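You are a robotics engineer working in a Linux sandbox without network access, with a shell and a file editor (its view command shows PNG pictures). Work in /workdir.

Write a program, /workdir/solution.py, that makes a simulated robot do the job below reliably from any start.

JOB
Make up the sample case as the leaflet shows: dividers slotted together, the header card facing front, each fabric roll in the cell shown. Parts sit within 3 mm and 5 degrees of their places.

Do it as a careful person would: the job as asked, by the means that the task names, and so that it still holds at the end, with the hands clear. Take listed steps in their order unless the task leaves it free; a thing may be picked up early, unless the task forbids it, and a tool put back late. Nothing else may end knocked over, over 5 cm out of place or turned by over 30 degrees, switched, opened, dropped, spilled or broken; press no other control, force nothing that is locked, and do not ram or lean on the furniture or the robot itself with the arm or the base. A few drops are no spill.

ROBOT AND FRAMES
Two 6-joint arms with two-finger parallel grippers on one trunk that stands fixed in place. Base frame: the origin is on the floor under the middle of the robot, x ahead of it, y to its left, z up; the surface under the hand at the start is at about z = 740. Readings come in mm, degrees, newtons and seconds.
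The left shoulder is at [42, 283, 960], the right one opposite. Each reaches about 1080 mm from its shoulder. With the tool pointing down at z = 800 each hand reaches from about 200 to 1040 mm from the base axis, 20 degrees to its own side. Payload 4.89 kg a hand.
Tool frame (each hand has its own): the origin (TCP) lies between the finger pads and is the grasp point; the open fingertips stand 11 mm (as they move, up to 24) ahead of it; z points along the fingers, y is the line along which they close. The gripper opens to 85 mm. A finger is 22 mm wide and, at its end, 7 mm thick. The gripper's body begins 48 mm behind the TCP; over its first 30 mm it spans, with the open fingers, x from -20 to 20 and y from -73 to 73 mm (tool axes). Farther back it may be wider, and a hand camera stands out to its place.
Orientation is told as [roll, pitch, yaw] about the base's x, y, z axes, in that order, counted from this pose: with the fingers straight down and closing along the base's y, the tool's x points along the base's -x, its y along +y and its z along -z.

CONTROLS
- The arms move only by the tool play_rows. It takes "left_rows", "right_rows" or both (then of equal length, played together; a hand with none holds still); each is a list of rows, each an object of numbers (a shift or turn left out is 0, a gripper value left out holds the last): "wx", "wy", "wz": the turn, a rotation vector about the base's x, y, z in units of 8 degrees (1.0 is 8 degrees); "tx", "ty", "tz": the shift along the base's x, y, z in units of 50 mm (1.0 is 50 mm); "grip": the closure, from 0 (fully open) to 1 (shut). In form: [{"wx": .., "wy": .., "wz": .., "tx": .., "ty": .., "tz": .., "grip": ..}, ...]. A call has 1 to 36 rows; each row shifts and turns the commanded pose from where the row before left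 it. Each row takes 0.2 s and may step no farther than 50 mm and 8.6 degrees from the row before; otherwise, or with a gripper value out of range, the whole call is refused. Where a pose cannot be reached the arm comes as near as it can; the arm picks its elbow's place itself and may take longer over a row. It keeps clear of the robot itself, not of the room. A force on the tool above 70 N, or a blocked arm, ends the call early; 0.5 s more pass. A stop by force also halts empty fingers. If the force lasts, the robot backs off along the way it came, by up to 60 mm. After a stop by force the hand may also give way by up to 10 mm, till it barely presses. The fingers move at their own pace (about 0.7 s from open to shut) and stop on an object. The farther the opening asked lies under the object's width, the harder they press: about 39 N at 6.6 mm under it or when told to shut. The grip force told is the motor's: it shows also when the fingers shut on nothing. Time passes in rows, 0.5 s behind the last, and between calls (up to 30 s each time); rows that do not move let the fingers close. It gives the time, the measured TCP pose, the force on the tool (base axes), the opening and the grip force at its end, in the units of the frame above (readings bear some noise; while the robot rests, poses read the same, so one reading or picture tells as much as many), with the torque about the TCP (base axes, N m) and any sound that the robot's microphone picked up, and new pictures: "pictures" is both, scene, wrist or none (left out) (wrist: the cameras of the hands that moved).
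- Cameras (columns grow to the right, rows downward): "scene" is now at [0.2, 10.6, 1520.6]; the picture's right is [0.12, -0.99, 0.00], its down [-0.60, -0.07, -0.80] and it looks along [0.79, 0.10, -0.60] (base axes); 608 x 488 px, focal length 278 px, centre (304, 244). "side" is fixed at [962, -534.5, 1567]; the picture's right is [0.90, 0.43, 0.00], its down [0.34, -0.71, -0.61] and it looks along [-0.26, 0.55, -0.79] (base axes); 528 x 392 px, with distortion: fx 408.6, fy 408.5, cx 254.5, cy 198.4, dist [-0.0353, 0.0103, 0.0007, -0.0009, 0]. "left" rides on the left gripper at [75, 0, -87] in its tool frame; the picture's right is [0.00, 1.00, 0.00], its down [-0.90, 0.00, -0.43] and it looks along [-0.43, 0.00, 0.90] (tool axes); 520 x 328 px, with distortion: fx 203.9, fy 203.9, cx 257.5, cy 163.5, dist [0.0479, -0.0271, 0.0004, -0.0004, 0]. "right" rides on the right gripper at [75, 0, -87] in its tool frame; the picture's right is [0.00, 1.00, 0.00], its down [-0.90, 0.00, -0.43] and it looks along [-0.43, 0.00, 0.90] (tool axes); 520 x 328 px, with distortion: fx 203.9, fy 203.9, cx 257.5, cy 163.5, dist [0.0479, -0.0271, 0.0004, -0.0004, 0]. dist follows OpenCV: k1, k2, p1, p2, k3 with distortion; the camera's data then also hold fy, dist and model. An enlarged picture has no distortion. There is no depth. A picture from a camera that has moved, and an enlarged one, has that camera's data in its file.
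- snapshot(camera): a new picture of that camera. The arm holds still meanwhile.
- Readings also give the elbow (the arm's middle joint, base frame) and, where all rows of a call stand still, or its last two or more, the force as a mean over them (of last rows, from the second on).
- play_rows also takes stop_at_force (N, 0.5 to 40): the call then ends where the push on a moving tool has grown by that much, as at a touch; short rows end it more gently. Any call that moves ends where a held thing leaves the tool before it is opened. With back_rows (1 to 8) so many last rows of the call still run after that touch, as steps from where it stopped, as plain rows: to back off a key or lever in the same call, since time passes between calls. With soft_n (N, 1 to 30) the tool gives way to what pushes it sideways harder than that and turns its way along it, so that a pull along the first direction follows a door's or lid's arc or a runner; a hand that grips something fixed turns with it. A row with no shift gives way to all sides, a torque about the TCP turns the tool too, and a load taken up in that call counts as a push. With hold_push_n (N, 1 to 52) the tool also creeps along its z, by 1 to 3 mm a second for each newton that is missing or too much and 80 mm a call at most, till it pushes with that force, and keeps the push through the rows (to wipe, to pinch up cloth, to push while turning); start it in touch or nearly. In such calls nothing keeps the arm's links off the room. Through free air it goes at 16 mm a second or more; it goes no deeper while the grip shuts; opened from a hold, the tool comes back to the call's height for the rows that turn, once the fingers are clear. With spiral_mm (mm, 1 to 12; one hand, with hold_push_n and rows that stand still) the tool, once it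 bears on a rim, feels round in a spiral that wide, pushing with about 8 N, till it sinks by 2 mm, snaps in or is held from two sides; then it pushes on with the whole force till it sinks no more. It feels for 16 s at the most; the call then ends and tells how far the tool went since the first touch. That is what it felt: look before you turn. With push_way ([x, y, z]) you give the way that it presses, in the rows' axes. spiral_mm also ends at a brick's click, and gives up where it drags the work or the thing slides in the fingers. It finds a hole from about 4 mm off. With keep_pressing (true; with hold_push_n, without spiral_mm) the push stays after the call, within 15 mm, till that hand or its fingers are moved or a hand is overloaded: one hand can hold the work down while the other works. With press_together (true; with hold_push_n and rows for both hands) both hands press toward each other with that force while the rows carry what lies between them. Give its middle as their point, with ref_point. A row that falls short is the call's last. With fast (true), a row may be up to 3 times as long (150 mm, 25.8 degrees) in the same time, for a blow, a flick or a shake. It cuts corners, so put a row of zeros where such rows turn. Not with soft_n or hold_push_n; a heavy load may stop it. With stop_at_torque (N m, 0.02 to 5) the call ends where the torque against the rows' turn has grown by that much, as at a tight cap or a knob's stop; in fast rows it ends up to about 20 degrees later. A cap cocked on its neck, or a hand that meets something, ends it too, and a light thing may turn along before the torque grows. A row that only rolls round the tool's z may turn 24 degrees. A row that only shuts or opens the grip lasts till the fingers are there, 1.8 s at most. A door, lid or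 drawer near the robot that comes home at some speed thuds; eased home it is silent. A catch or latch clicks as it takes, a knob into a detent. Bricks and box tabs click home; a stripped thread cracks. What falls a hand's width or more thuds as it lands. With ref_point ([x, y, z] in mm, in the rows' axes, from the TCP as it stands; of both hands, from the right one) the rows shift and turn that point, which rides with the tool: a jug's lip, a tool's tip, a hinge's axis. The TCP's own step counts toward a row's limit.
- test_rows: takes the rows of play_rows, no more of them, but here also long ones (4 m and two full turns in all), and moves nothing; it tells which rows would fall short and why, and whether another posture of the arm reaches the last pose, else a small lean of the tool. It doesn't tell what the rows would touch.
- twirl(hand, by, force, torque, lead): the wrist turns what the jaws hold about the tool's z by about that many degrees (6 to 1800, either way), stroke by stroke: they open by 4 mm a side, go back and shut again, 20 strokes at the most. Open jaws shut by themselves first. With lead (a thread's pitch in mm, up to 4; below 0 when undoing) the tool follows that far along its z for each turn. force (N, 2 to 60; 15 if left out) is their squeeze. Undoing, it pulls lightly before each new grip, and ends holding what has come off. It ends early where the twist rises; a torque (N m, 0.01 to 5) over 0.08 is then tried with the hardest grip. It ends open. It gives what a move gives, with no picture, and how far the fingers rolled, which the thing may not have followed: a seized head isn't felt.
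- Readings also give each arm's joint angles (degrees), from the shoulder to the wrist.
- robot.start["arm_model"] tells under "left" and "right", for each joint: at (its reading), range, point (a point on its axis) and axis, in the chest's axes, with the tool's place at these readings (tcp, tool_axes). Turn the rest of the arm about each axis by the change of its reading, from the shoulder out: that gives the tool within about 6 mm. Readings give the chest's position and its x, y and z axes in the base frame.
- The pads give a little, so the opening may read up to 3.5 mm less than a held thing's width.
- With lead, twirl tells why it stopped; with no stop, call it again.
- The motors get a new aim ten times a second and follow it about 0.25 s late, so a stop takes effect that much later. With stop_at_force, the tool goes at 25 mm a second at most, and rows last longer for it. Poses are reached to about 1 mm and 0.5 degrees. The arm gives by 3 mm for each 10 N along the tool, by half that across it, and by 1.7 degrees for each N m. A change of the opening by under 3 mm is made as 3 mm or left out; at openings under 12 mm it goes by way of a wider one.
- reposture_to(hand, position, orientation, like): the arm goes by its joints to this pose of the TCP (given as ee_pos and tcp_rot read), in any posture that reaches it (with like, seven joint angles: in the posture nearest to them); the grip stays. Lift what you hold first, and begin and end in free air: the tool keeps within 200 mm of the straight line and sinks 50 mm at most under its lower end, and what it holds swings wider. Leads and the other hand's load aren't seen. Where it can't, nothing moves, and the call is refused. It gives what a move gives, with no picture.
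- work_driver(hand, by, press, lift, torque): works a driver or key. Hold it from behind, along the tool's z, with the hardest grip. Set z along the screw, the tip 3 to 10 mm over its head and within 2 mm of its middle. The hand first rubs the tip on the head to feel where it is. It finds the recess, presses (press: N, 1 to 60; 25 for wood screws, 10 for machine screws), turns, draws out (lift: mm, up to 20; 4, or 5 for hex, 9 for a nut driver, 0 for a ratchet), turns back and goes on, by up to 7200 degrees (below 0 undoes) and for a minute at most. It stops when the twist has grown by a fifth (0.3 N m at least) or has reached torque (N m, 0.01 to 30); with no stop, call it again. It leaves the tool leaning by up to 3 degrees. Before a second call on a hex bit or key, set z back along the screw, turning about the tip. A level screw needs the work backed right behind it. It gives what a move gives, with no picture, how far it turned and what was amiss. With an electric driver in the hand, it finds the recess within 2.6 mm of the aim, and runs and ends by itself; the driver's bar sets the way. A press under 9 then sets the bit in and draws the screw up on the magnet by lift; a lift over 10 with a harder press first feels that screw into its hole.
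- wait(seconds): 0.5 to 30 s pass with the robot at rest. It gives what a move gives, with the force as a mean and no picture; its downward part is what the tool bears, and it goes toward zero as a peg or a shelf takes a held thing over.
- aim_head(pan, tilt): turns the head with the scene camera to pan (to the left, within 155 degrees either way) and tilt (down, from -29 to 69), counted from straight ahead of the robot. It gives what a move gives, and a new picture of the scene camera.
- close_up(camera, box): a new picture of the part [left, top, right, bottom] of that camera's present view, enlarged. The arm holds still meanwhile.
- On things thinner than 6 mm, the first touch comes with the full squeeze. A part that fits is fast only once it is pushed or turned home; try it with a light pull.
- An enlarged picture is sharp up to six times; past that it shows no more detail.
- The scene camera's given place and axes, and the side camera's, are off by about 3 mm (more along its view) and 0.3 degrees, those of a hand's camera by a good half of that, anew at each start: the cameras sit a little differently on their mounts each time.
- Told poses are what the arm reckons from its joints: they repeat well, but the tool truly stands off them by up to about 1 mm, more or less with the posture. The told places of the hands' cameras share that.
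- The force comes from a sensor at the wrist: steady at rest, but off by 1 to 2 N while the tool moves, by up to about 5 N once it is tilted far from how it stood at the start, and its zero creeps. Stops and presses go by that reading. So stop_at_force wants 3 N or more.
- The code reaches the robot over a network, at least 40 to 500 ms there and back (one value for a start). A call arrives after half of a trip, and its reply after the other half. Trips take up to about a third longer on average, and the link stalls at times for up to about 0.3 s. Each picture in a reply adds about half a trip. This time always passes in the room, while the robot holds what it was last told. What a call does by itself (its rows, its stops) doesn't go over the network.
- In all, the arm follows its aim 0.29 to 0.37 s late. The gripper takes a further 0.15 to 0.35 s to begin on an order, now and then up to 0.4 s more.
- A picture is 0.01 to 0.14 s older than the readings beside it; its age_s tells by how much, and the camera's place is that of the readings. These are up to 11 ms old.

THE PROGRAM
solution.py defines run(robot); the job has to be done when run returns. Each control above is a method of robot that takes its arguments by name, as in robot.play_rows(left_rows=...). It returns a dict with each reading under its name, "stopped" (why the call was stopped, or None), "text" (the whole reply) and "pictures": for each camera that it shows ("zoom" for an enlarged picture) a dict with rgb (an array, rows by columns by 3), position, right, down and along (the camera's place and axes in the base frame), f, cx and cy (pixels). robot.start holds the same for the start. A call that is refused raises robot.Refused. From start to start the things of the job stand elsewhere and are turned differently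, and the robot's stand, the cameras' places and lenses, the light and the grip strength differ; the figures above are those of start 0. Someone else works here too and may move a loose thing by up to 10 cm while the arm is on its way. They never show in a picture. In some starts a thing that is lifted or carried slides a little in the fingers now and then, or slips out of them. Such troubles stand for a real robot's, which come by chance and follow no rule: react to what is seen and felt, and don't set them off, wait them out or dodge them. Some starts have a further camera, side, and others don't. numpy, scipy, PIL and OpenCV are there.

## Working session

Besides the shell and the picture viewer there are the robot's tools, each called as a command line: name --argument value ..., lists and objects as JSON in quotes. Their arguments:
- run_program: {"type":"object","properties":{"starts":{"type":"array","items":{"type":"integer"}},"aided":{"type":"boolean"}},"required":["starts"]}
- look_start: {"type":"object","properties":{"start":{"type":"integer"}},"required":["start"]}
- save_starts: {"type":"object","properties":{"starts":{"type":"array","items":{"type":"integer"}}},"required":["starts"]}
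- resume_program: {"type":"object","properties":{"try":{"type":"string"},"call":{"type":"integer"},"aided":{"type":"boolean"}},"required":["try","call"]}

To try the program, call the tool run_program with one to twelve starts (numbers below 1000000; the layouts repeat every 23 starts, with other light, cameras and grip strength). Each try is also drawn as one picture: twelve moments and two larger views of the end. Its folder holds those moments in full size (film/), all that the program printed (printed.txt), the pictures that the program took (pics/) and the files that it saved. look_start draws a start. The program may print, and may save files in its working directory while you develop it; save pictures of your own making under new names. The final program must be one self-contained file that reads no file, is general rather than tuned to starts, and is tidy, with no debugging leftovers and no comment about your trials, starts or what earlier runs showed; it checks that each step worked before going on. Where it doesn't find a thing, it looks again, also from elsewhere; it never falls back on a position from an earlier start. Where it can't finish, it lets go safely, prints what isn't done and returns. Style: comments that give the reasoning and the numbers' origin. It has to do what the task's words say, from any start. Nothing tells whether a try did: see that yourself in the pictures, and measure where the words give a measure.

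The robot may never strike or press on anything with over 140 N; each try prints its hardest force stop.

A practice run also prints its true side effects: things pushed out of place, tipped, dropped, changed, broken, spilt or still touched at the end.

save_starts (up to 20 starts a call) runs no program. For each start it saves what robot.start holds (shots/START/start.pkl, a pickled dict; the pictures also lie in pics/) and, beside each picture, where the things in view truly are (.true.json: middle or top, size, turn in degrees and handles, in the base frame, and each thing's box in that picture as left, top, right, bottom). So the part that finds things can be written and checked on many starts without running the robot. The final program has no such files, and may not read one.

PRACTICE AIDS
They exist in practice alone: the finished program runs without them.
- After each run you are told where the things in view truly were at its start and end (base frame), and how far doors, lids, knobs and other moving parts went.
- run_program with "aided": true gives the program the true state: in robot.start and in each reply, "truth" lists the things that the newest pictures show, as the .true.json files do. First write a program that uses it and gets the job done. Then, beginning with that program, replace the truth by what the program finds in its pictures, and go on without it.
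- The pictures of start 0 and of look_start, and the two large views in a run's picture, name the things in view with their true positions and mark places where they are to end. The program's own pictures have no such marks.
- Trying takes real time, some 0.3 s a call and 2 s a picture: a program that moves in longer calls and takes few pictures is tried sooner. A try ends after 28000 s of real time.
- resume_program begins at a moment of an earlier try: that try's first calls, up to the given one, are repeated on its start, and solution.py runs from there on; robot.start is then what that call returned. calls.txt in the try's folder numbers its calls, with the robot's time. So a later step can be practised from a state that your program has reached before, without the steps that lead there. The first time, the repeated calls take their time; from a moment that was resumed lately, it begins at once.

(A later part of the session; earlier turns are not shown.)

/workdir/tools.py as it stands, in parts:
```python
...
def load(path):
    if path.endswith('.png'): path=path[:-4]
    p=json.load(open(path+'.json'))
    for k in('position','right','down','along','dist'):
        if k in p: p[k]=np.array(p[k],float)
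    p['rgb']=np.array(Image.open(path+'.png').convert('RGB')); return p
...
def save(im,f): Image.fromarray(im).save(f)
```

```bash
cd /workdir && ls && cat build.sh && wc -l src/*.py && cat src/10_head.py src/20_view.py
```

```text
base0.py
build.sh
cat.py
lib.py
mont.py
pics
runs
shots
show_truth.py
solution.py
src
start0
t_block.py
t_cal.py
t_case.py
tools.py
v
#!/bin/bash
cd /workdir; cat src/[0-9]*.py > lib.py; cp lib.py solution.py
for f in "$@"; do cat $f >> solution.py; done
python3 -c "import ast;ast.parse(open('solution.py').read())"
  150 src/10_head.py
  226 src/20_view.py
   63 src/30_case.py
   59 src/35_block.py
   66 src/40_rolls.py
  564 total
"""Make up the sample case as its leaflet shows.

The leaflet's order is kept: the two long dividers, then the header card and the
two cross dividers, then the nine fabric rolls.  The left hand first draws the
case round and into the reach of both arms and then does the flat parts; the
right hand does the rolls.  Everything is found afresh in pictures, by fitting
the edges of its known shape, right before it is touched, and looked at again
afterwards.  Lengths are in mm, angles in degrees, forces in N.
"""
import itertools

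import cv2
import numpy as np
from scipy import ndimage
from scipy.optimize import least_squares, linear_sum_assignment
from scipy.spatial.transform import Rotation

UP = np.array([0.0, 0.0, 1.0])
TABLE = 740.0                      # the top's height, as the task gives it

# The case, measured in enlarged pictures.  Its own x runs from the name plate
# (front) to the card's slot (back), its y to the left; z is the base frame's.
FLOOR, RIM, LIP = TABLE + 5.0, TABLE + 47.5, TABLE + 59.0
CASE_X, CASE_Y = 85.0, 86.0        # half the outer length and width
INNER_FRONT, INNER_BACK, INNER_Y = -74.0, 64.0, 75.0
SLOT_FRONT, SLOT_BACK, SLOT_Y = 75.0, 79.0, 61.0
LONG_X = (18.5, -28.5)             # the grooves of the long dividers
CROSS_Y = (25.5, -25.5)            # and of the cross dividers
MOUTH, GROOVE_DEPTH = 6.4, 5.0     # a groove flares to this width at the rim
CELL_X, CELL_Y = (42.0, -5.0, -52.0), (51.0, 0.0, -51.0)

# The slotted block that the flat parts come in.  Its own x runs across the
# slots toward the card, whose print faces the dividers.
BLOCK_X, BLOCK_Y, BLOCK_TOP, SLOT_FLOOR = 100.0, 50.0, TABLE + 20.0, TABLE + 8.0
THICK = 3.0                        # every flat part
SIZE = {'long': (159.0, 40.0), 'cross': (147.0, 40.0), 'card': (120.0, 125.0)}
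RACKED = (('long', -80.0), ('long', -40.0), ('cross', 0.0), ('cross', 40.0), ('card', 80.0))
CARD_LEAN = -6.0                   # the card's top hangs over by its play in the slot

ROLL_R, ROLL_H = 20.0, 70.0
BAND = (27.0, 43.0)                # the paper band's edges, from a roll's end


class Trouble(Exception):
    """A step did not work out."""


# ---------------------------------------------------------------- geometry

def turn(axis, degrees):
    c, s = np.cos(np.radians(degrees)), np.sin(np.radians(degrees))
    return np.array({'x': [[1, 0, 0], [0, c, -s], [0, s, c]], 'y': [[c, 0, s], [0, 1, 0], [-s, 0, c]],
                     'z': [[c, -s, 0], [s, c, 0], [0, 0, 1]]}[axis])


def wrap(degrees, period=360.0):
    return (degrees + period / 2) % period - period / 2


def unit(v):
    return v / np.maximum(np.linalg.norm(v, axis=-1, keepdims=True), 1e-9)


def heading(v):
    return float(np.degrees(np.arctan2(v[1], v[0])))


def way(degrees):
    return turn('z', degrees)[:, 0]


def placed(pose, points):
    """Points of a thing that stands on the table at pose = (x, y, yaw)."""
    return np.asarray(points, float) @ turn('z', pose[2]).T + [pose[0], pose[1], 0.0]


def within(pose, points):
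    """The inverse of placed."""
    return (np.asarray(points, float) - [pose[0], pose[1], 0.0]) @ turn('z', pose[2])


class Box:
    """An oriented box, for lines of sight and for clearances."""

    def __init__(self, low, high, origin=(0.0, 0.0, 0.0), axes=np.eye(3)):
        low, high = np.minimum(low, high).astype(float), np.maximum(low, high).astype(float)
        self.axes, self.half = axes, (high - low) / 2
        self.middle = np.asarray(origin, float) + axes @ ((high + low) / 2)

    @classmethod
    def at(cls, pose, low, high):
        return cls(low, high, (pose[0], pose[1], 0.0), turn('z', pose[2]))

    def distance(self, points):
        d = np.abs((points - self.middle) @ self.axes) - self.half
        return np.linalg.norm(np.maximum(d, 0), axis=-1) + np.minimum(d.max(-1), 0)

    def hides(self, eye, points, margin):
        start = (eye - self.middle) @ self.axes
        ray = (points - eye) @ self.axes + 1e-9
        a, b = (-self.half - margin - start) / ray, (self.half + margin - start) / ray
        enter, leave = np.minimum(a, b).max(-1), np.maximum(a, b).min(-1)
        return (enter < leave) & (enter < 1) & (leave > 0)

    def skin(self, step):
        ticks = [np.linspace(-h, h, int(2 * h / step) + 2) for h in self.half]
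        p = np.stack(np.meshgrid(*ticks), -1).reshape(-1, 3)
        return p[(np.abs(p) > self.half - 1e-6).any(1)] @ self.axes.T + self.middle


class Post:
    """A standing roll, for lines of sight and for clearances."""

    def __init__(self, xy, foot=TABLE):
        self.xy, self.foot = np.asarray(xy[:2], float), foot

    def distance(self, points):
        d = np.stack([np.linalg.norm(points[..., :2] - self.xy, axis=-1) - ROLL_R,
                      points[..., 2] - self.foot - ROLL_H], -1)
        return np.linalg.norm(np.maximum(d, 0), axis=-1) + np.minimum(d.max(-1), 0)

    def hides(self, eye, points, margin):
        ray = points - eye
        t = (self.xy - eye[:2]) @ ray[..., :2].T / np.maximum((ray[..., :2] ** 2).sum(-1), 1e-9)
        under_top = (self.foot + ROLL_H + margin - eye[2]) / np.minimum(ray[..., 2], -1e-6)
        nearest = eye[:2] + np.clip(t, under_top, 1)[..., None] * ray[..., :2]
        return (under_top < 1) & (np.linalg.norm(nearest - self.xy, axis=-1) < ROLL_R + margin)


def fingertip(gap):
    """How far the tips stand ahead of the TCP: they swing on 57.5 mm links,
    from 11 mm when open to 24 mm when shut."""
    return float(np.sqrt(57.5 ** 2 - (gap / 2 - 5.5) ** 2) - 33.0)


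def hand_boxes(gap, origin=(0.0, 0.0, 0.0), axes=np.eye(3)):
    """The gripper's outline, measured in one hand's pictures of the other."""
    y, tip, elbow = gap / 2, fingertip(gap), 62.0 + 0.13 * gap
    finger = [((-11, y, tip - 38), (11, y + 7, tip)),                       # pad
              ((-7, y + 7, tip - 40), (7, y + 12.5, tip - 6)),              # its backing
              ((-14, y, tip - 58), (14, y + 29, tip - 39)),                 # knuckle
              ((-18, min(y, 12), -85), (18, y + 14, tip - 56)),             # inner link
              ((-10, y + 14, tip - 72), (10, (y + 29 + elbow) / 2, tip - 58)),
              ((-10, y + 14, -95), (10, elbow, tip - 72))]                  # outer link
    parts = finger + [((a[0], -a[1], a[2]), (b[0], -b[1], b[2])) for a, b in finger]
    parts += [((-20, -42, -95), (20, 42, -48)), ((-38, -38, -240), (38, 38, -92)),
              ((-58, -20, -122), (-35, 20, -80)), ((38, -10, -126), (70, 10, -100)),
              ((68, -14, -116), (97, 14, -80))]                             # camera
    return [Box(a, b, origin, axes) for a, b in parts]


# ---------------------------------------------------------------- pictures

class View:
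    """A picture with its camera.  `mount` corrects the camera's told place
    (three shifts in mm, three turns in degrees, along its own axes), and
    `blockers` are things that are known to stand in the line of sight."""

    def __init__(self, picture, mount=np.zeros(6), blockers=()):
        self.rgb = np.asarray(picture['rgb'], np.float32)
        self.height, self.width = self.rgb.shape[:2]
        self.told_eye = np.array(picture['position'], float)
        self.told_axes = np.array([picture[k] for k in ('right', 'down', 'along')], float)
        self.f = np.array([picture['f'], picture.get('fy', picture['f'])], float)
        self.centre = np.array([picture['cx'], picture['cy']], float) - 0.5
        self.dist = picture.get('dist')
        self.blockers = list(blockers)
        self.remount(mount)

    def remount(self, mount):
        self.eye = self.told_eye + mount[:3] @ self.told_axes
        self.axes = Rotation.from_rotvec(mount[3:], degrees=True).as_matrix() @ self.told_axes

    def project(self, points):
        d = (np.asarray(points, float) - self.eye) @ self.axes.T
        xy = d[..., :2] / np.maximum(d[..., 2:], 1.0)
        if self.dist is not None:
            k1, k2, p1, p2, k3 = self.dist
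            x, y = xy[..., 0], xy[..., 1]
            r2 = np.minimum(x * x + y * y, 2.5)     # the lens model ends at the picture's corner
            g = 1 + r2 * (k1 + r2 * (k2 + r2 * k3))
            xy = np.stack([x * g + 2 * p1 * x * y + p2 * (r2 + 2 * x * x),
                           y * g + p1 * (r2 + 2 * y * y) + 2 * p2 * x * y], -1)
        return xy * self.f + self.centre

    def mm_per_pixel(self, points):
        return (np.asarray(points, float) - self.eye) @ self.axes[2] / self.f[0]

    def shows(self, points, border=2.0, margin=2.0):
        points = np.asarray(points, float)
        flat = points.reshape(-1, 3)
        px = self.project(flat)
        seen = (px > border).all(1) & (px < [self.width - 1 - border, self.height - 1 - border]).all(1)
        for thing in self.blockers:
            seen[seen] = ~thing.hides(self.eye, flat[seen], margin)
        return seen.reshape(points.shape[:-1])

    def pixels(self, px, image=None):
        image = self.rgb if image is None else image
        grid = np.clip(px, -9, 9999).reshape(len(px), -1, 2).astype(np.float32)
        values = cv2.remap(image, grid, None, cv2.INTER_LINEAR, borderMode=cv2.BORDER_REPLICATE)
        return values.reshape(px.shape[:-1] + image.shape[2:])

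    def colours(self, points):
        return self.pixels(self.project(points))

    def silhouette(self, boxes):
        mask = np.zeros((self.height, self.width), np.uint8)
        for box in boxes:
            corners = np.round(16 * self.project(box.skin(1e4)).clip(-3000, 3000)).astype(np.int32)
            cv2.fillConvexPoly(mask, cv2.convexHull(corners), 1, shift=4)
        return mask > 0


class Plan:
    """A square of the table's plan, onto which pictures are redrawn at a given
    height: what lies at that height then shows in its true shape and place."""

    def __init__(self, middle, half, step):
        self.step = step
        ticks = np.arange(-half, half + step / 2, step)
        self.xy = np.stack(np.meshgrid(middle[0] + ticks, middle[1] + ticks), -1)

    def draw(self, view, z):
        points = np.dstack([self.xy, np.full(self.xy.shape[:2], z)])
        coarser = self.step / max(float(view.mm_per_pixel(points[len(points) // 2, len(points) // 2])), 0.05)
        image = cv2.GaussianBlur(view.rgb, (0, 0), float(np.clip(0.4 * coarser, 0.3, 4.0)))
        return view.pixels(view.project(points), image), view.shows(points)

    def slopes(self, view, z):
        """The direction in which the red channel rises (wood and card are
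        brighter in it than the mat), with strong edges counting no more than
        fair ones."""
        image, seen = self.draw(view, z)
        red = np.log(image[..., 0] + 20)
        g = np.dstack([cv2.Sobel(red, cv2.CV_32F, 1, 0), cv2.Sobel(red, cv2.CV_32F, 0, 1)]) / 8
        g /= np.sqrt((g ** 2).sum(-1, keepdims=True) + 0.05 ** 2)
        return g * seen[..., None]

    def stamp(self, xy, values):
        """A correlation kernel that holds `values` at the offsets `xy`."""
        n = int(np.abs(xy).max() / self.step) + 2
        kernel = np.zeros((2 * n + 1, 2 * n + 1), np.float32)
        at = xy / self.step + n
        low = np.floor(at).astype(int)
        for corner in ((0, 0), (0, 1), (1, 0), (1, 1)):
            share = np.prod(1 - np.abs(at - low - corner), axis=1)
            np.add.at(kernel, (low[:, 1] + corner[1], low[:, 0] + corner[0]), share * values)
        return kernel

    def peaks(self, score, count, apart):
        """Row and column of the best local maxima, the best first."""
        tops = np.argwhere(score == ndimage.maximum_filter(score, int(apart / self.step) | 1))
        return tops[np.argsort(-score[tops[:, 0], tops[:, 1]])[:count]]


def correlate(image, kernel):
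    return cv2.filter2D(np.ascontiguousarray(image, np.float32), -1, kernel, borderType=cv2.BORDER_CONSTANT)


class Edges:
    """Short pieces of a thing's edges: each has a point, the edge's direction
    and the direction across it toward the brighter (or the thing's own) side."""

    def __init__(self, points=np.zeros((0, 3)), along=np.zeros((0, 3)), inward=np.zeros((0, 3))):
        self.points, self.along, self.inward = points, along, inward

    @classmethod
    def line(cls, a, b, inward, step=4.0):
        a, b = np.array(a, float), np.array(b, float)
        n = max(1, int(round(np.linalg.norm(b - a) / step)))
        points = a + (np.arange(n)[:, None] + 0.5) / n * (b - a)
        return cls(points, np.tile(unit(b - a), (n, 1)), np.tile(np.array(inward, float), (n, 1)))

    def __add__(self, other):
        return Edges(*[np.vstack(pair) for pair in zip(self.arrays(), other.arrays())])

    def __getitem__(self, which):
        return Edges(*[a[which] for a in self.arrays()])

    def __len__(self):
        return len(self.points)

    def arrays(self):
        return self.points, self.along, self.inward

    def moved(self, origin, axes):
        return Edges(self.points @ axes.T + origin, self.along @ axes.T, self.inward @ axes.T)

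    def at(self, pose):
        return self.moved(np.array([pose[0], pose[1], 0.0]), turn('z', pose[2]))


def search(view, edges, middle, half, yaws, step=2.0, count=4):
    """The likeliest poses, within `half` of `middle`, of a thing on the table
    whose upper faces have these level edges."""
    size = np.linalg.norm(edges.points[:, :2], axis=1).max()
    plan = Plan(middle, half + size, step)
    levels = np.unique(edges.points[:, 2])
    slopes = [plan.slopes(view, z) for z in levels]
    scores = []
    for yaw in yaws:
        turned, score = edges.at((0.0, 0.0, yaw)), 0.0
        for z, g in zip(levels, slopes):
            part = turned[edges.points[:, 2] == z]
            for k in (0, 1):
                score = score + correlate(g[..., k], plan.stamp(part.points[:, :2], part.inward[:, k]))
        scores.append(score / len(edges))
    best, which = np.max(scores, 0), np.argmax(scores, 0)
    best[np.abs(plan.xy - middle[:2]).max(-1) > half] = -1
    return [np.append(plan.xy[i, j], yaws[which[i, j]]) for i, j in plan.peaks(best, count, 16.0)]


def rising_red(profiles):
    """How clearly each profile steps up in red toward its inward end."""
    red = profiles[..., 0]
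    return np.gradient(red, axis=1) / (red.max(1, keepdims=True) + 20)


def trace(view, edges, reach, response=rising_red, width=1.5, floor=0.01):
    """Look across each edge piece, up to `reach` mm either way, for the real
    edge.  Gives the pixels found, the normals there, which pieces were in view
    and which of them showed an edge."""
    px = view.project(edges.points)
    tangent = view.project(edges.points + 0.5 * width * edges.along) - px
    normal = unit(tangent) @ np.array([[0.0, 1.0], [-1.0, 0.0]])
    normal *= np.where(((view.project(edges.points + 0.5 * edges.inward) - px) * normal).sum(1) < 0, -1, 1)[:, None]
    span = np.maximum(reach / np.maximum(view.mm_per_pixel(edges.points), 0.02), 1.5)
    n = int(np.ceil(np.percentile(span, 90))) + 3
    t = np.arange(-n, n + 0.25, 0.5)
    grid = (px[:, None, None] + t[None, :, None, None] * normal[:, None, None]
            + np.linspace(-2, 2, 5)[None, None, :, None] * tangent[:, None, None])
    profiles = ndimage.gaussian_filter1d(view.pixels(grid).mean(2), 1.6, axis=1, mode='nearest')
    r = 2 * response(profiles)
    crest = np.zeros(r.shape, bool)
    crest[:, 1:-1] = (r[:, 1:-1] >= r[:, :-2]) & (r[:, 1:-1] > r[:, 2:])
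    near = 1 - 0.5 * (t / span[:, None]) ** 2       # of two like edges, the nearer one
    k = np.clip(np.argmax(np.where(crest & (np.abs(t) <= span[:, None]), r * near, -1), 1), 1, len(t) - 2)
    i = np.arange(len(k))
    a, b, c = r[i, k - 1], r[i, k], r[i, k + 1]
    offset = t[k] + 0.25 * (a - c) / np.minimum(a - 2 * b + c, -1e-9)
    seen = view.shows(edges.points, border=4.0)
    found = seen & crest[i, k] & (np.abs(t[k]) <= span) & (b > floor)
    return px + np.where(found, offset, 0.0)[:, None] * normal, normal, seen, found


class Fit:
    """Moves a model's parameters until its edges lie on those of the picture.
    `spread` is how far each may stray from its guess where the picture does not
    tell.  `support` is the share of the edges in view that were then found in
    their place, and `error` is each parameter's standard error."""

    def __init__(self, view, model, guess, spread, reaches=(4.0, 2.5, 1.5), **tracing):
        guess, spread = np.array(guess, float), np.array(spread, float)
        self.value = guess
        for reach in reaches:
            edges = model(self.value)
            px, normal, seen, found = trace(view, edges, reach, **tracing)
            mm = view.mm_per_pixel(edges.points)
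            noise = np.maximum(0.1 * reach, 0.4 * mm)

            def misses(value):
                return ((view.project(model(value).points) - px) * normal).sum(1) * mm / noise * found

            def cost(value):
                m = misses(value)
                return np.append(np.sign(m) * np.sqrt(np.log1p(m * m)), (value - guess) / spread)

            self.value = least_squares(cost, self.value, method='lm', x_scale=spread, max_nfev=120).x
        self.seen, self.good = seen, found & (np.abs(misses(self.value)) < 2.5)
        self.support = self.good.sum() / max(seen.sum(), 1)
        self.pixels, self.normals = px, normal
        slope = np.array([(misses(self.value + 0.01 * d) - misses(self.value))[self.good] / 0.01
                          for d in np.eye(len(guess))])
        self.error = np.sqrt(np.diag(np.linalg.inv(slope @ slope.T + np.diag(spread ** -2.0))))
```

```bash
cd /workdir && cat src/30_case.py src/35_block.py src/40_rolls.py
```

```text
# ---------------------------------------------------------------- the case

def case_edges():
    """The edges of the rim's and the lip's upper faces."""
    line, e = Edges.line, Edges()
    front, half = -CASE_X, MOUTH / 2
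    e += line((front, 3 - CASE_Y, RIM), (front, CASE_Y - 3, RIM), (1, 0, 0))
    e += line((SLOT_FRONT, 3 - SLOT_Y, RIM), (SLOT_FRONT, SLOT_Y - 3, RIM), (-1, 0, 0))
    e += line((CASE_X, 3 - CASE_Y, LIP), (CASE_X, CASE_Y - 3, LIP), (-1, 0, 0))
    for side in (1, -1):
        e += line((front + 3, side * CASE_Y, RIM), (SLOT_FRONT - 3, side * CASE_Y, RIM), (0, -side, 0))
        stops = (INNER_BACK + half,) + LONG_X + (INNER_FRONT - half,)
        for a, b in zip(stops, stops[1:]):
            e += line((a - half - 2, side * INNER_Y, RIM), (b + half + 2, side * INNER_Y, RIM), (0, side, 0))
        wall = INNER_BACK if side > 0 else INNER_FRONT
        stops = (INNER_Y + half,) + CROSS_Y + (-INNER_Y - half,)
        for a, b in zip(stops, stops[1:]):
            e += line((wall, a - half - 2, RIM), (wall, b + half + 2, RIM), (side, 0, 0))
        for k, flank in itertools.product((0, 1), (1, -1)):
            x, y = LONG_X[k] + flank * half, CROSS_Y[k] + flank * half
            e += line((x, side * (INNER_Y + 1), RIM), (x, side * (INNER_Y + 4), RIM), (flank, 0, 0), 1.5)
            e += line((wall + side, y, RIM), (wall + 4 * side, y, RIM), (0, flank, 0), 1.5)
    return e


CASE_EDGES = case_edges()


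def woodiness(rgb):
    """Whether a colour is a brown: clearly more red than green than blue."""
    r, g, b = np.moveaxis(np.log(rgb + 10), -1, 0)
    return (r - b > 0.3) & (r - g > 0.1) & (g > b)


def case_boxes(pose):
    return [Box.at(pose, (-CASE_X, -CASE_Y, TABLE), (CASE_X, CASE_Y, RIM)),
            Box.at(pose, (SLOT_BACK, -CASE_Y, TABLE), (CASE_X, CASE_Y, LIP))]


def fit_case(view, guess, reaches=(4.0, 2.5, 1.5, 1.2)):
    fit = Fit(view, CASE_EDGES.at, guess, (20.0, 20.0, 10.0), reaches)
    rim = CASE_EDGES.at(fit.value)[fit.seen]
    fit.wood = woodiness(view.colours(rim.points + 2 * rim.inward)).mean() if len(rim) else 0.0
    return fit


def find_case(view, middle, half, yaws=np.arange(-180.0, 180.0, 3.0)):
    """The best fit of the case near `middle`.  Its rim is nearly square, so the
    likeliest place is fitted in every quarter turn that `yaws` allows; the lip
    then tells them apart, as only one outline covers all the wood and no mat."""
    fits = [fit_case(view, pose) for pose in search(view, CASE_EDGES, np.array(middle[:2]), half, yaws)]
    best = max(fits, key=lambda fit: fit.good.sum() * fit.wood)
    rim_middle, fits = placed(best.value, (CELL_X[1], 0, 0)), [best]
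    for yaw in best.value[2] + np.array([90.0, 180.0, -90.0]):
        if np.abs(wrap(yaw - yaws)).min() < 5:
            fits.append(fit_case(view, np.append((rim_middle - CELL_X[1] * way(yaw))[:2], wrap(yaw))))
    wood = np.where(woodiness(view.rgb), 1.0, -1.0)
    cover = np.array([wood[view.silhouette(case_boxes(fit.value))].sum() for fit in fits])
    # Two per cent of the outline weigh as much as a tenth of the edges.
    pixels = (2 * CASE_X / view.mm_per_pixel(rim_middle + RIM * UP)) ** 2
    return fits[int(np.argmax(5 * cover / pixels + [fit.support for fit in fits]))]


# ---------------------------------------------------------------- the block

def top_edges(kind, x, z):
    """Both long edges of a flat part's top, which lies along y."""
    end = SIZE[kind][0] / 2 - 4
    # A long divider's top is cut by the slots for the cross dividers.
    runs = [(-end, -30), (-21, 21), (30, end)] if kind == 'long' else [(-end, end)]
    return sum((Edges.line((x + side * THICK / 2, a, z), (x + side * THICK / 2, b, z), (-side, 0, 0))
                for a, b in runs for side in (1, -1)), Edges())


def racked_top(slot):
    """Where the middle of a part's top lies in the block's frame."""
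    kind, x = RACKED[slot]
    return np.array([x + (CARD_LEAN if kind == 'card' else 0.0), 0.0, SLOT_FLOOR + SIZE[kind][1]])


def block_edges(slots):
    """The tops of the parts that are still in the block, and the block's own."""
    e = sum((top_edges(RACKED[slot][0], *racked_top(slot)[[0, 2]]) for slot in slots), Edges())
    for side in (1, -1):
        e += Edges.line((side * BLOCK_X, 3 - BLOCK_Y, BLOCK_TOP), (side * BLOCK_X, BLOCK_Y - 3, BLOCK_TOP),
                        (-side, 0, 0))
        e += Edges.line((3 - BLOCK_X, side * BLOCK_Y, BLOCK_TOP), (BLOCK_X - 3, side * BLOCK_Y, BLOCK_TOP),
                        (0, -side, 0))
    return e


def racked_box(pose, slot):
    top, half = racked_top(slot), SIZE[RACKED[slot][0]][0] / 2
    return Box.at(pose, (top[0] - THICK / 2, -half, SLOT_FLOOR), (RACKED[slot][1] + THICK / 2, half, top[2]))


def block_boxes(pose, slots):
    return ([Box.at(pose, (-BLOCK_X, -BLOCK_Y, TABLE), (BLOCK_X, BLOCK_Y, BLOCK_TOP))]
            + [racked_box(pose, slot) for slot in slots])


def find_block(view, slots, middle, half, yaws=np.arange(-180.0, 180.0, 2.0)):
    """The best fit of the block near `middle`.  The rows of parts also match
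    one slot along or the other way round; the colours settle that, as the long
    dividers are brown and the cross dividers and the card white."""
    edges, fits = block_edges(slots), []
    for pose in search(view, edges, np.array(middle[:2]), half, yaws, step=1.5, count=6):
        all_edges = edges.at(pose)
        hidden = np.any([racked_box(pose, slot).hides(view.eye, all_edges.points + 2 * UP, 0.0)
                         for slot in slots] + [np.zeros(len(edges), bool)], 0)
        fit = Fit(view, edges[~hidden].at, pose, (10.0, 10.0, 5.0), (3.0, 2.0))
        agree = [1.0]
        for slot in slots:
            tops = placed(fit.value, racked_top(slot) + np.outer(np.linspace(-55, 55, 12), (0, 1, 0)))
            tops = tops[view.shows(tops)]
            if len(tops):
                agree.append(np.mean(woodiness(view.colours(tops)) == (RACKED[slot][0] == 'long')))
        fit.agree = np.mean(agree)
        fits.append(fit)
    return max(fits, key=lambda fit: fit.good.sum() * fit.agree ** 2)


# ---------------------------------------------------------------- the rolls

def disc(radius, step):
    ticks = np.arange(-radius, radius + step / 2, step)
    xy = np.stack(np.meshgrid(ticks, ticks), -1).reshape(-1, 2)
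    return xy[np.linalg.norm(xy, axis=1) <= radius]


def arc(z, degrees, radius=ROLL_R):
    """A level arc round the z axis; its inward side is the middle."""
    a = np.radians(np.asarray(degrees, float))
    out = np.stack([np.cos(a), np.sin(a), 0 * a], -1)
    return Edges(radius * out + z * UP, np.cross(UP, out), -out)


def tint(rgb):
    """Two numbers for a colour that don't depend on how brightly it is lit."""
    r, g, b = np.moveaxis(np.log(np.asarray(rgb, float) + 12), -1, 0)
    return np.stack([(r - g) / np.sqrt(2), (r + g - 2 * b) / np.sqrt(6)], -1)


def mat_colour(view):
    """The commonest colour on the table is the grey mat's: it shows the
    camera's colour cast and brightness."""
    image, seen = Plan((800.0, 0.0), 350.0, 5.0).draw(view, TABLE)
    pixels = image[seen]
    pixels = pixels[np.linalg.norm(tint(pixels), axis=1) < 0.22]
    return np.median(pixels, 0) if len(pixels) > 30 else np.full(3, 90.0)


def colour_step(profiles):
    """How fast the colour changes along each profile, whichever way."""
    change = np.gradient(profiles, axis=1) / (profiles.mean((1, 2), keepdims=True) + 30)
    return np.linalg.norm(change - 0.5 * change.mean(-1, keepdims=True), axis=-1)


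def spot_rolls(view, middle, half, top=TABLE + ROLL_H, count=24):
    """Places near `middle` where a circle of a roll's size shows at the height
    of a roll's top, each with how clearly it shows."""
    plan = Plan(middle, half + ROLL_R + 6, 1.25)
    image, seen = plan.draw(view, top)
    image = cv2.GaussianBlur(np.log(image + 20), (0, 0), 1.0)
    image = image - 0.4 * image.mean(-1, keepdims=True)
    gx, gy = (cv2.Sobel(image, cv2.CV_32F, *d) / 8 for d in ((1, 0), (0, 1)))
    # With the angle doubled, an edge counts the same whichever side is brighter.
    level = (gx * gx + gy * gy).sum(-1) + 0.02 ** 2
    twice = [(gx * gx - gy * gy).sum(-1) / level * seen, 2 * (gx * gy).sum(-1) / level * seen]
    ring = arc(0.0, np.arange(0.0, 360.0, 3.0)).points[:, :2]
    angle = 2 * np.arctan2(ring[:, 1], ring[:, 0])
    score = sum(correlate(t, plan.stamp(ring, w / len(ring))) for t, w in zip(twice, (np.cos(angle), np.sin(angle))))
    score[np.abs(plan.xy - middle[:2]).max(-1) > half] = -1
    return [(plan.xy[i, j], float(score[i, j])) for i, j in plan.peaks(score, count, 24.0)]


def top_colour(view, xy, top=TABLE + ROLL_H):
    """A roll's colour, and how far the tint varies over its top."""
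    inside = disc(ROLL_R - 5, 2.5)
    points = np.column_stack([inside + xy[:2], np.full(len(inside), top)])
    seen = view.shows(points)
    if seen.mean() < 0.4:
        return np.zeros(3), 9.0
    rgb = view.colours(points[seen])
    middle = np.median(rgb, 0)
    return middle, float(np.percentile(np.linalg.norm(tint(rgb) - tint(middle), axis=1), 85))
```

```bash
cd /workdir && cat tools.py base0.py t_cal.py cat.py
```

```text
import json,numpy as np,cv2
from PIL import Image
def load(path):
    if path.endswith('.png'): path=path[:-4]
    p=json.load(open(path+'.json'))
    for k in('position','right','down','along','dist'):
        if k in p: p[k]=np.array(p[k],float)
    p['rgb']=np.array(Image.open(path+'.png').convert('RGB')); return p
def proj(p,X):
    d=np.asarray(X,float)-p['position']; z=d@p['along']
    x=(d@p['right'])/z;y=(d@p['down'])/z
    if 'dist' in p:
        k1,k2,p1,p2,k3=p['dist']; r2=x*x+y*y; g=1+k1*r2+k2*r2*r2+k3*r2**3
        x,y=x*g+2*p1*x*y+p2*(r2+2*x*x),y*g+p1*(r2+2*y*y)+2*p2*x*y
    return np.stack([p['cx']+p['f']*x,p['cy']+p.get('fy',p['f'])*y],-1)
def rect(p,o,eu,ev,ur,vr,s,grid=0,off=0.5):
    """image of plane o+u*eu+v*ev, u to the right, v upward"""
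    u=np.arange(ur[0],ur[1],1/s);v=np.arange(vr[1],vr[0],-1/s)
    U,V=np.meshgrid(u,v); X=np.array(o,float)+U[...,None]*np.array(eu)+V[...,None]*np.array(ev)
    q=proj(p,X).astype(np.float32)-off
    im=cv2.remap(p['rgb'],q[...,0],q[...,1],cv2.INTER_CUBIC)
    if grid:
        for g in np.arange(np.ceil(ur[0]/grid)*grid,ur[1],grid):
            x=int(round((g-ur[0])*s)); im[::4,x]=(0,255,255); cv2.putText(im,'%g'%g,(x+1,10),0,0.35,(255,255,0),1)
        for g in np.arange(np.ceil(vr[0]/grid)*grid,vr[1],grid):
            y=int(round((vr[1]-g)*s))
            if y<im.shape[0]: im[y,::4]=(0,255,255); cv2.putText(im,'%g'%g,(0,y-1),0,0.35,(255,255,0),1)
    return im
def frame(yaw):
    a=np.radians(yaw); return np.array([np.cos(a),np.sin(a),0]),np.array([-np.sin(a),np.cos(a),0])
def save(im,f): Image.fromarray(im).save(f)
import numpy as np, pickle, os, time
from scipy.spatial.transform import Rotation as Rot
R0=np.diag([-1.,1,-1])
def rpy2R(r): return Rot.from_euler('xyz',r,degrees=True).as_matrix()@R0
def R2rpy(R): return Rot.from_matrix(R@R0.T).as_euler('xyz',degrees=True)
class Arm:
    def __init__(s,robot,side):
        s.robot=robot; s.side=side; s.take(robot.start); s.cp,s.cR=s.p,s.R
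    def take(s,r):
        s.r=r
        s.p=np.array(r[s.side+'_ee_pos'],float); s.R=rpy2R(r[s.side+'_tcp_rot'])
    def rows(s,p,R,grip=None,step=40,turn=8):
        d=np.array(p,float)-s.cp; w=Rot.from_matrix(R@s.cR.T).as_rotvec(degrees=True)
        n=int(max(1,np.ceil(np.linalg.norm(d)/step),np.ceil(np.linalg.norm(w)/turn)))
        row=dict(tx=d[0]/n/50,ty=d[1]/n/50,tz=d[2]/n/50,wx=w[0]/n/8,wy=w[1]/n/8,wz=w[2]/n/8)
        row={k:float(v) for k,v in row.items()}
        if grip is not None: row['grip']=grip
        return [row]*n
    def play(s,rows,**k):
        r=s.robot.play_rows(**{s.side+'_rows':rows},**k); s.take(r); return r
    def goR(s,p,R,grip=None,step=40,turn=8,**k):
        r=s.play(s.rows(p,R,grip,step,turn),**k)
        s.cp,s.cR=np.array(p,float),R
        if r['stopped'] or np.linalg.norm(s.p-s.cp)>5: s.cp,s.cR=s.p,s.R
        print(s.side[0],'go',np.round(p,1),np.round(R2rpy(R),1),'->',r[s.side+'_ee_pos'],r[s.side+'_tcp_rot'],'F',r[s.side+'_ft_force'],r[s.side+'_wrist_torque'],'gap',r[s.side+'_finger_gap'],r[s.side+'_grip_force'],'t',r['t'],r['stopped'] or '')
        return r
    def go(s,p,rpy,grip=None,step=40,**k): return s.goR(p,rpy2R(rpy),grip,step,**k)
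    def by(s,d,**k): return s.goR(s.cp+d,s.cR,**k)
    def grip(s,g,**k): return s.goR(s.cp,s.cR,grip=g,**k)
def proj(p,X):
    d=np.asarray(X,float)-p['position']; z=d@p['along']
    return np.stack([p['cx']+p['f']*(d@p['right'])/z,p['cy']+p['f']*(d@p['down'])/z],-1)
def frame(yaw):
    a=np.radians(yaw); return np.array([np.cos(a),np.sin(a),0]),np.array([-np.sin(a),np.cos(a),0])
def handcam(arm):
    R=arm.R
    return dict(position=arm.p+R@[75,0,-87.],right=R@[0,1,0.],down=R@[-0.9030,0,-0.4297],along=R@[-0.4297,0,0.9030],f=203.9,cx=257.5,cy=163.5)
def zoomat(robot,name,cam,X,rad,W=520,H=328):
    q=proj(cam,X); r=rad*cam['f']/((np.array(X)-cam['position'])@cam['along'])
    w=max(r*W/H,W/12);h=w*H/W
    x0=np.clip(q[0]-w,0,W-2*w);y0=np.clip(q[1]-h,0,H-2*h)
    return robot.close_up(camera=name,box=[float(x0),float(y0),float(x0+2*w),float(y0+2*h)])
from lib import *
import pickle,glob,time,sys
np.set_printoptions(suppress=True,linewidth=200,precision=2)
res=[]
for f in sorted(glob.glob('runs/007_*/data.pkl')):
    D=pickle.load(open(f,'rb')); t=[x for x in D['scene']['truth'] if x['name']=='sample case'][0]
    tr=np.array(t['centre'][:2]+[t['yaw']+90])
    for names in (['casez0','casez1','casez2','casez3'],['case0','case1','case2','case3','over']):
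        V=[View(D[n]['pic']) for n in names]
        x=np.r_[tr,np.zeros(6)]
        for reach in (4,2.5,1.5,1.2):
            obs=[]
            for v in V:
                v.remount(x[3:]); px,n,seen,found=trace(v,CASE_EDGES.at(x[:3]),reach); obs.append((px,n,found,v.mm_per_pixel(CASE_EDGES.at(x[:3]).points)))
            def miss(x):
                P=CASE_EDGES.at(x[:3]).points; out=[]
                for v,(px,n,fd,mm) in zip(V,obs):
                    v.remount(x[3:]); out.append(((v.project(P)-px)*n).sum(1)*mm*fd)
                return np.array(out)
            x=least_squares(lambda x:np.r_[miss(x).ravel()/0.3,x[3:]/[2,2,2,.2,.2,.2]],x,loss='cauchy').x
        m=miss(x); m[m==0]=np.nan
        print(f[9:16],names[0],'pose',x[:3]-tr,'mount',x[3:],'mad',np.nanmedian(np.abs(m),1))
        if names[0]=='casez0': res.append(m)
res=np.concatenate(res); med=np.nanmedian(res,0)
key={}
for p,i,m in zip(CASE_EDGES.points,CASE_EDGES.inward,med):
    k=(tuple(i), round(float(abs(i[0])*p[0]+abs(i[1])*p[1]),1)); key.setdefault(k,[]).append(m)
for k,v in key.items(): print([int(a) for a in k[0][:2]],k[1],'%.2f'%np.nanmedian(v),end=' | ')
import sys,numpy as np
from PIL import Image
def cat(files,out,cols=2,scale=1):
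    ims=[Image.open(f).convert('RGB') for f in files]
    if scale!=1: ims=[i.resize((int(i.width*scale),int(i.height*scale)),Image.LANCZOS) for i in ims]
    w=max(i.width for i in ims);h=max(i.height for i in ims)
    rows=(len(ims)+cols-1)//cols
    M=Image.new('RGB',(w*cols,h*rows))
    for k,i in enumerate(ims): M.paste(i,((k%cols)*w,(k//cols)*h))
    M.save(out)
if __name__=='__main__':
    cat(sys.argv[4:],sys.argv[1],int(sys.argv[2]),float(sys.argv[3]))
```

View /workdir/start0/pics/000_scene.png

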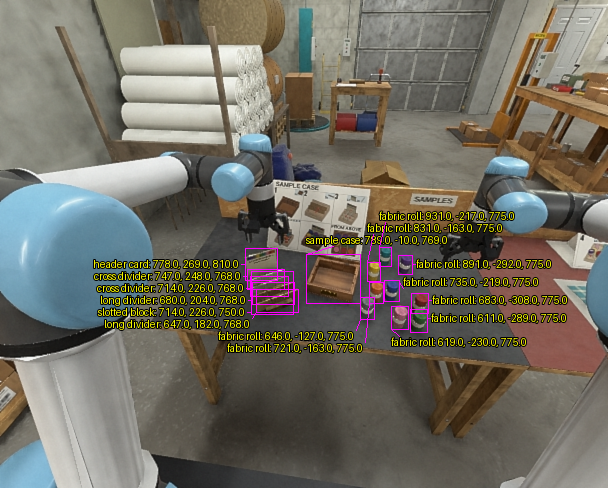

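```bash
cd /workdir && cat show_truth.py; python3 - <<'E'
import pickle,numpy as np
from PIL import Image
D=pickle.load(open('runs/007_start25/data.pkl','rb'))
for t in D['scene']['truth']: print(t)
import glob
fs=[]
for i,f in enumerate(sorted(glob.glob('runs/007_*/data.pkl'))):
    D=pickle.load(open(f,'rb'))
    Image.fromarray(D['leaflet']['pic']['rgb']).save(f'v/l{i}.png')
    Image.fromarray(D['table']['pic']['rgb']).save(f'v/t{i}.png')
E
python3 cat.py v/a.png 3 1 v/l[0-5].png; python3 cat.py v/b.png 3 1 v/t[0-5].png
```

```text
import json,pickle,glob,numpy as np
for s in range(23):
    d=pickle.load(open(f'shots/{s}/start.pkl','rb'))
    t=json.load(open(f'shots/{s}/pics/000_scene.true.json'))['things']
    print('==',s,list(d['pictures']),'chest',d['chest position'],'L',d['left_ee_pos'],'R',d['right_ee_pos'],'head',d['head pan, tilt'], 'f',d['pictures']['scene']['f'],d['pictures']['left']['f'],d['pictures']['scene']['position'])
    for th in t:
        if th['name']!='fabric roll': print('   ',th['name'],th['centre'],th['size'],th['yaw'],th['tilt'],th['foot_top_z'])
    print('    rolls',[tuple(int(v) for v in th['centre'][:2]) for th in t if th['name']=='fabric roll'], set(tuple(th['size']) for th in t if th['name']=='fabric roll'))
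{'name': 'sample case', 'centre': [835.0, 128.0, 769.0], 'size': [172.0, 170.0, 59.0], 'yaw': 91.0, 'tilt': 0, 'foot_top_z': [740.0, 799.0]}
{'name': 'long divider', 'centre': [762.0, 384.0, 768.0], 'size': [159.0, 3.0, 40.0], 'yaw': -111.0, 'tilt': 0, 'foot_top_z': [748.0, 788.0]}
{'name': 'cross divider', 'centre': [836.0, 355.0, 768.0], 'size': [147.0, 3.0, 40.0], 'yaw': -111.0, 'tilt': 0, 'foot_top_z': [748.0, 788.0]}
{'name': 'long divider', 'centre': [799.0, 369.0, 768.0], 'size': [159.0, 3.0, 40.0], 'yaw': -111.0, 'tilt': 0, 'foot_top_z': [748.0, 788.0]}
{'name': 'cross divider', 'centre': [874.0, 340.0, 768.0], 'size': [147.0, 3.0, 40.0], 'yaw': -111.0, 'tilt': 0, 'foot_top_z': [748.0, 788.0]}
{'name': 'header card', 'centre': [908.0, 326.0, 810.0], 'size': [120.0, 3.0, 125.0], 'yaw': -111.0, 'tilt': 3, 'foot_top_z': [748.0, 873.0]}
{'name': 'fabric roll', 'centre': [928.0, -131.0, 775.0], 'size': [40.0, 40.0, 70.0], 'yaw': -88.0, 'tilt': 0, 'foot_top_z': [740.0, 810.0]}
{'name': 'fabric roll', 'centre': [940.0, -195.0, 775.0], 'size': [40.0, 40.0, 70.0], 'yaw': -76.0, 'tilt': 0, 'foot_top_z': [740.0, 810.0]}
{'name': 'fabric roll', 'centre': [791.0, -114.0, 775.0], 'size': [40.0, 40.0, 70.0], 'yaw': -96.0, 'tilt': 0, 'foot_top_z': [740.0, 810.0]}
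{'name': 'fabric roll', 'centre': [934.0, -30.0, 775.0], 'size': [40.0, 40.0, 70.0], 'yaw': -97.0, 'tilt': 0, 'foot_top_z': [740.0, 810.0]}
{'name': 'fabric roll', 'centre': [630.0, -189.0, 775.0], 'size': [40.0, 40.0, 70.0], 'yaw': -64.0, 'tilt': 0, 'foot_top_z': [740.0, 810.0]}
{'name': 'fabric roll', 'centre': [857.0, -118.0, 775.0], 'size': [40.0, 40.0, 70.0], 'yaw': 61.0, 'tilt': 0, 'foot_top_z': [740.0, 810.0]}
{'name': 'fabric roll', 'centre': [706.0, -152.0, 775.0], 'size': [40.0, 40.0, 70.0], 'yaw': -82.0, 'tilt': 0, 'foot_top_z': [740.0, 810.0]}
{'name': 'fabric roll', 'centre': [825.0, -190.0, 775.0], 'size': [40.0, 40.0, 70.0], 'yaw': -74.0, 'tilt': 0, 'foot_top_z': [740.0, 810.0]}
{'name': 'fabric roll', 'centre': [681.0, -28.0, 775.0], 'size': [40.0, 40.0, 70.0], 'yaw': -54.0, 'tilt': 0, 'foot_top_z': [740.0, 810.0]}
```

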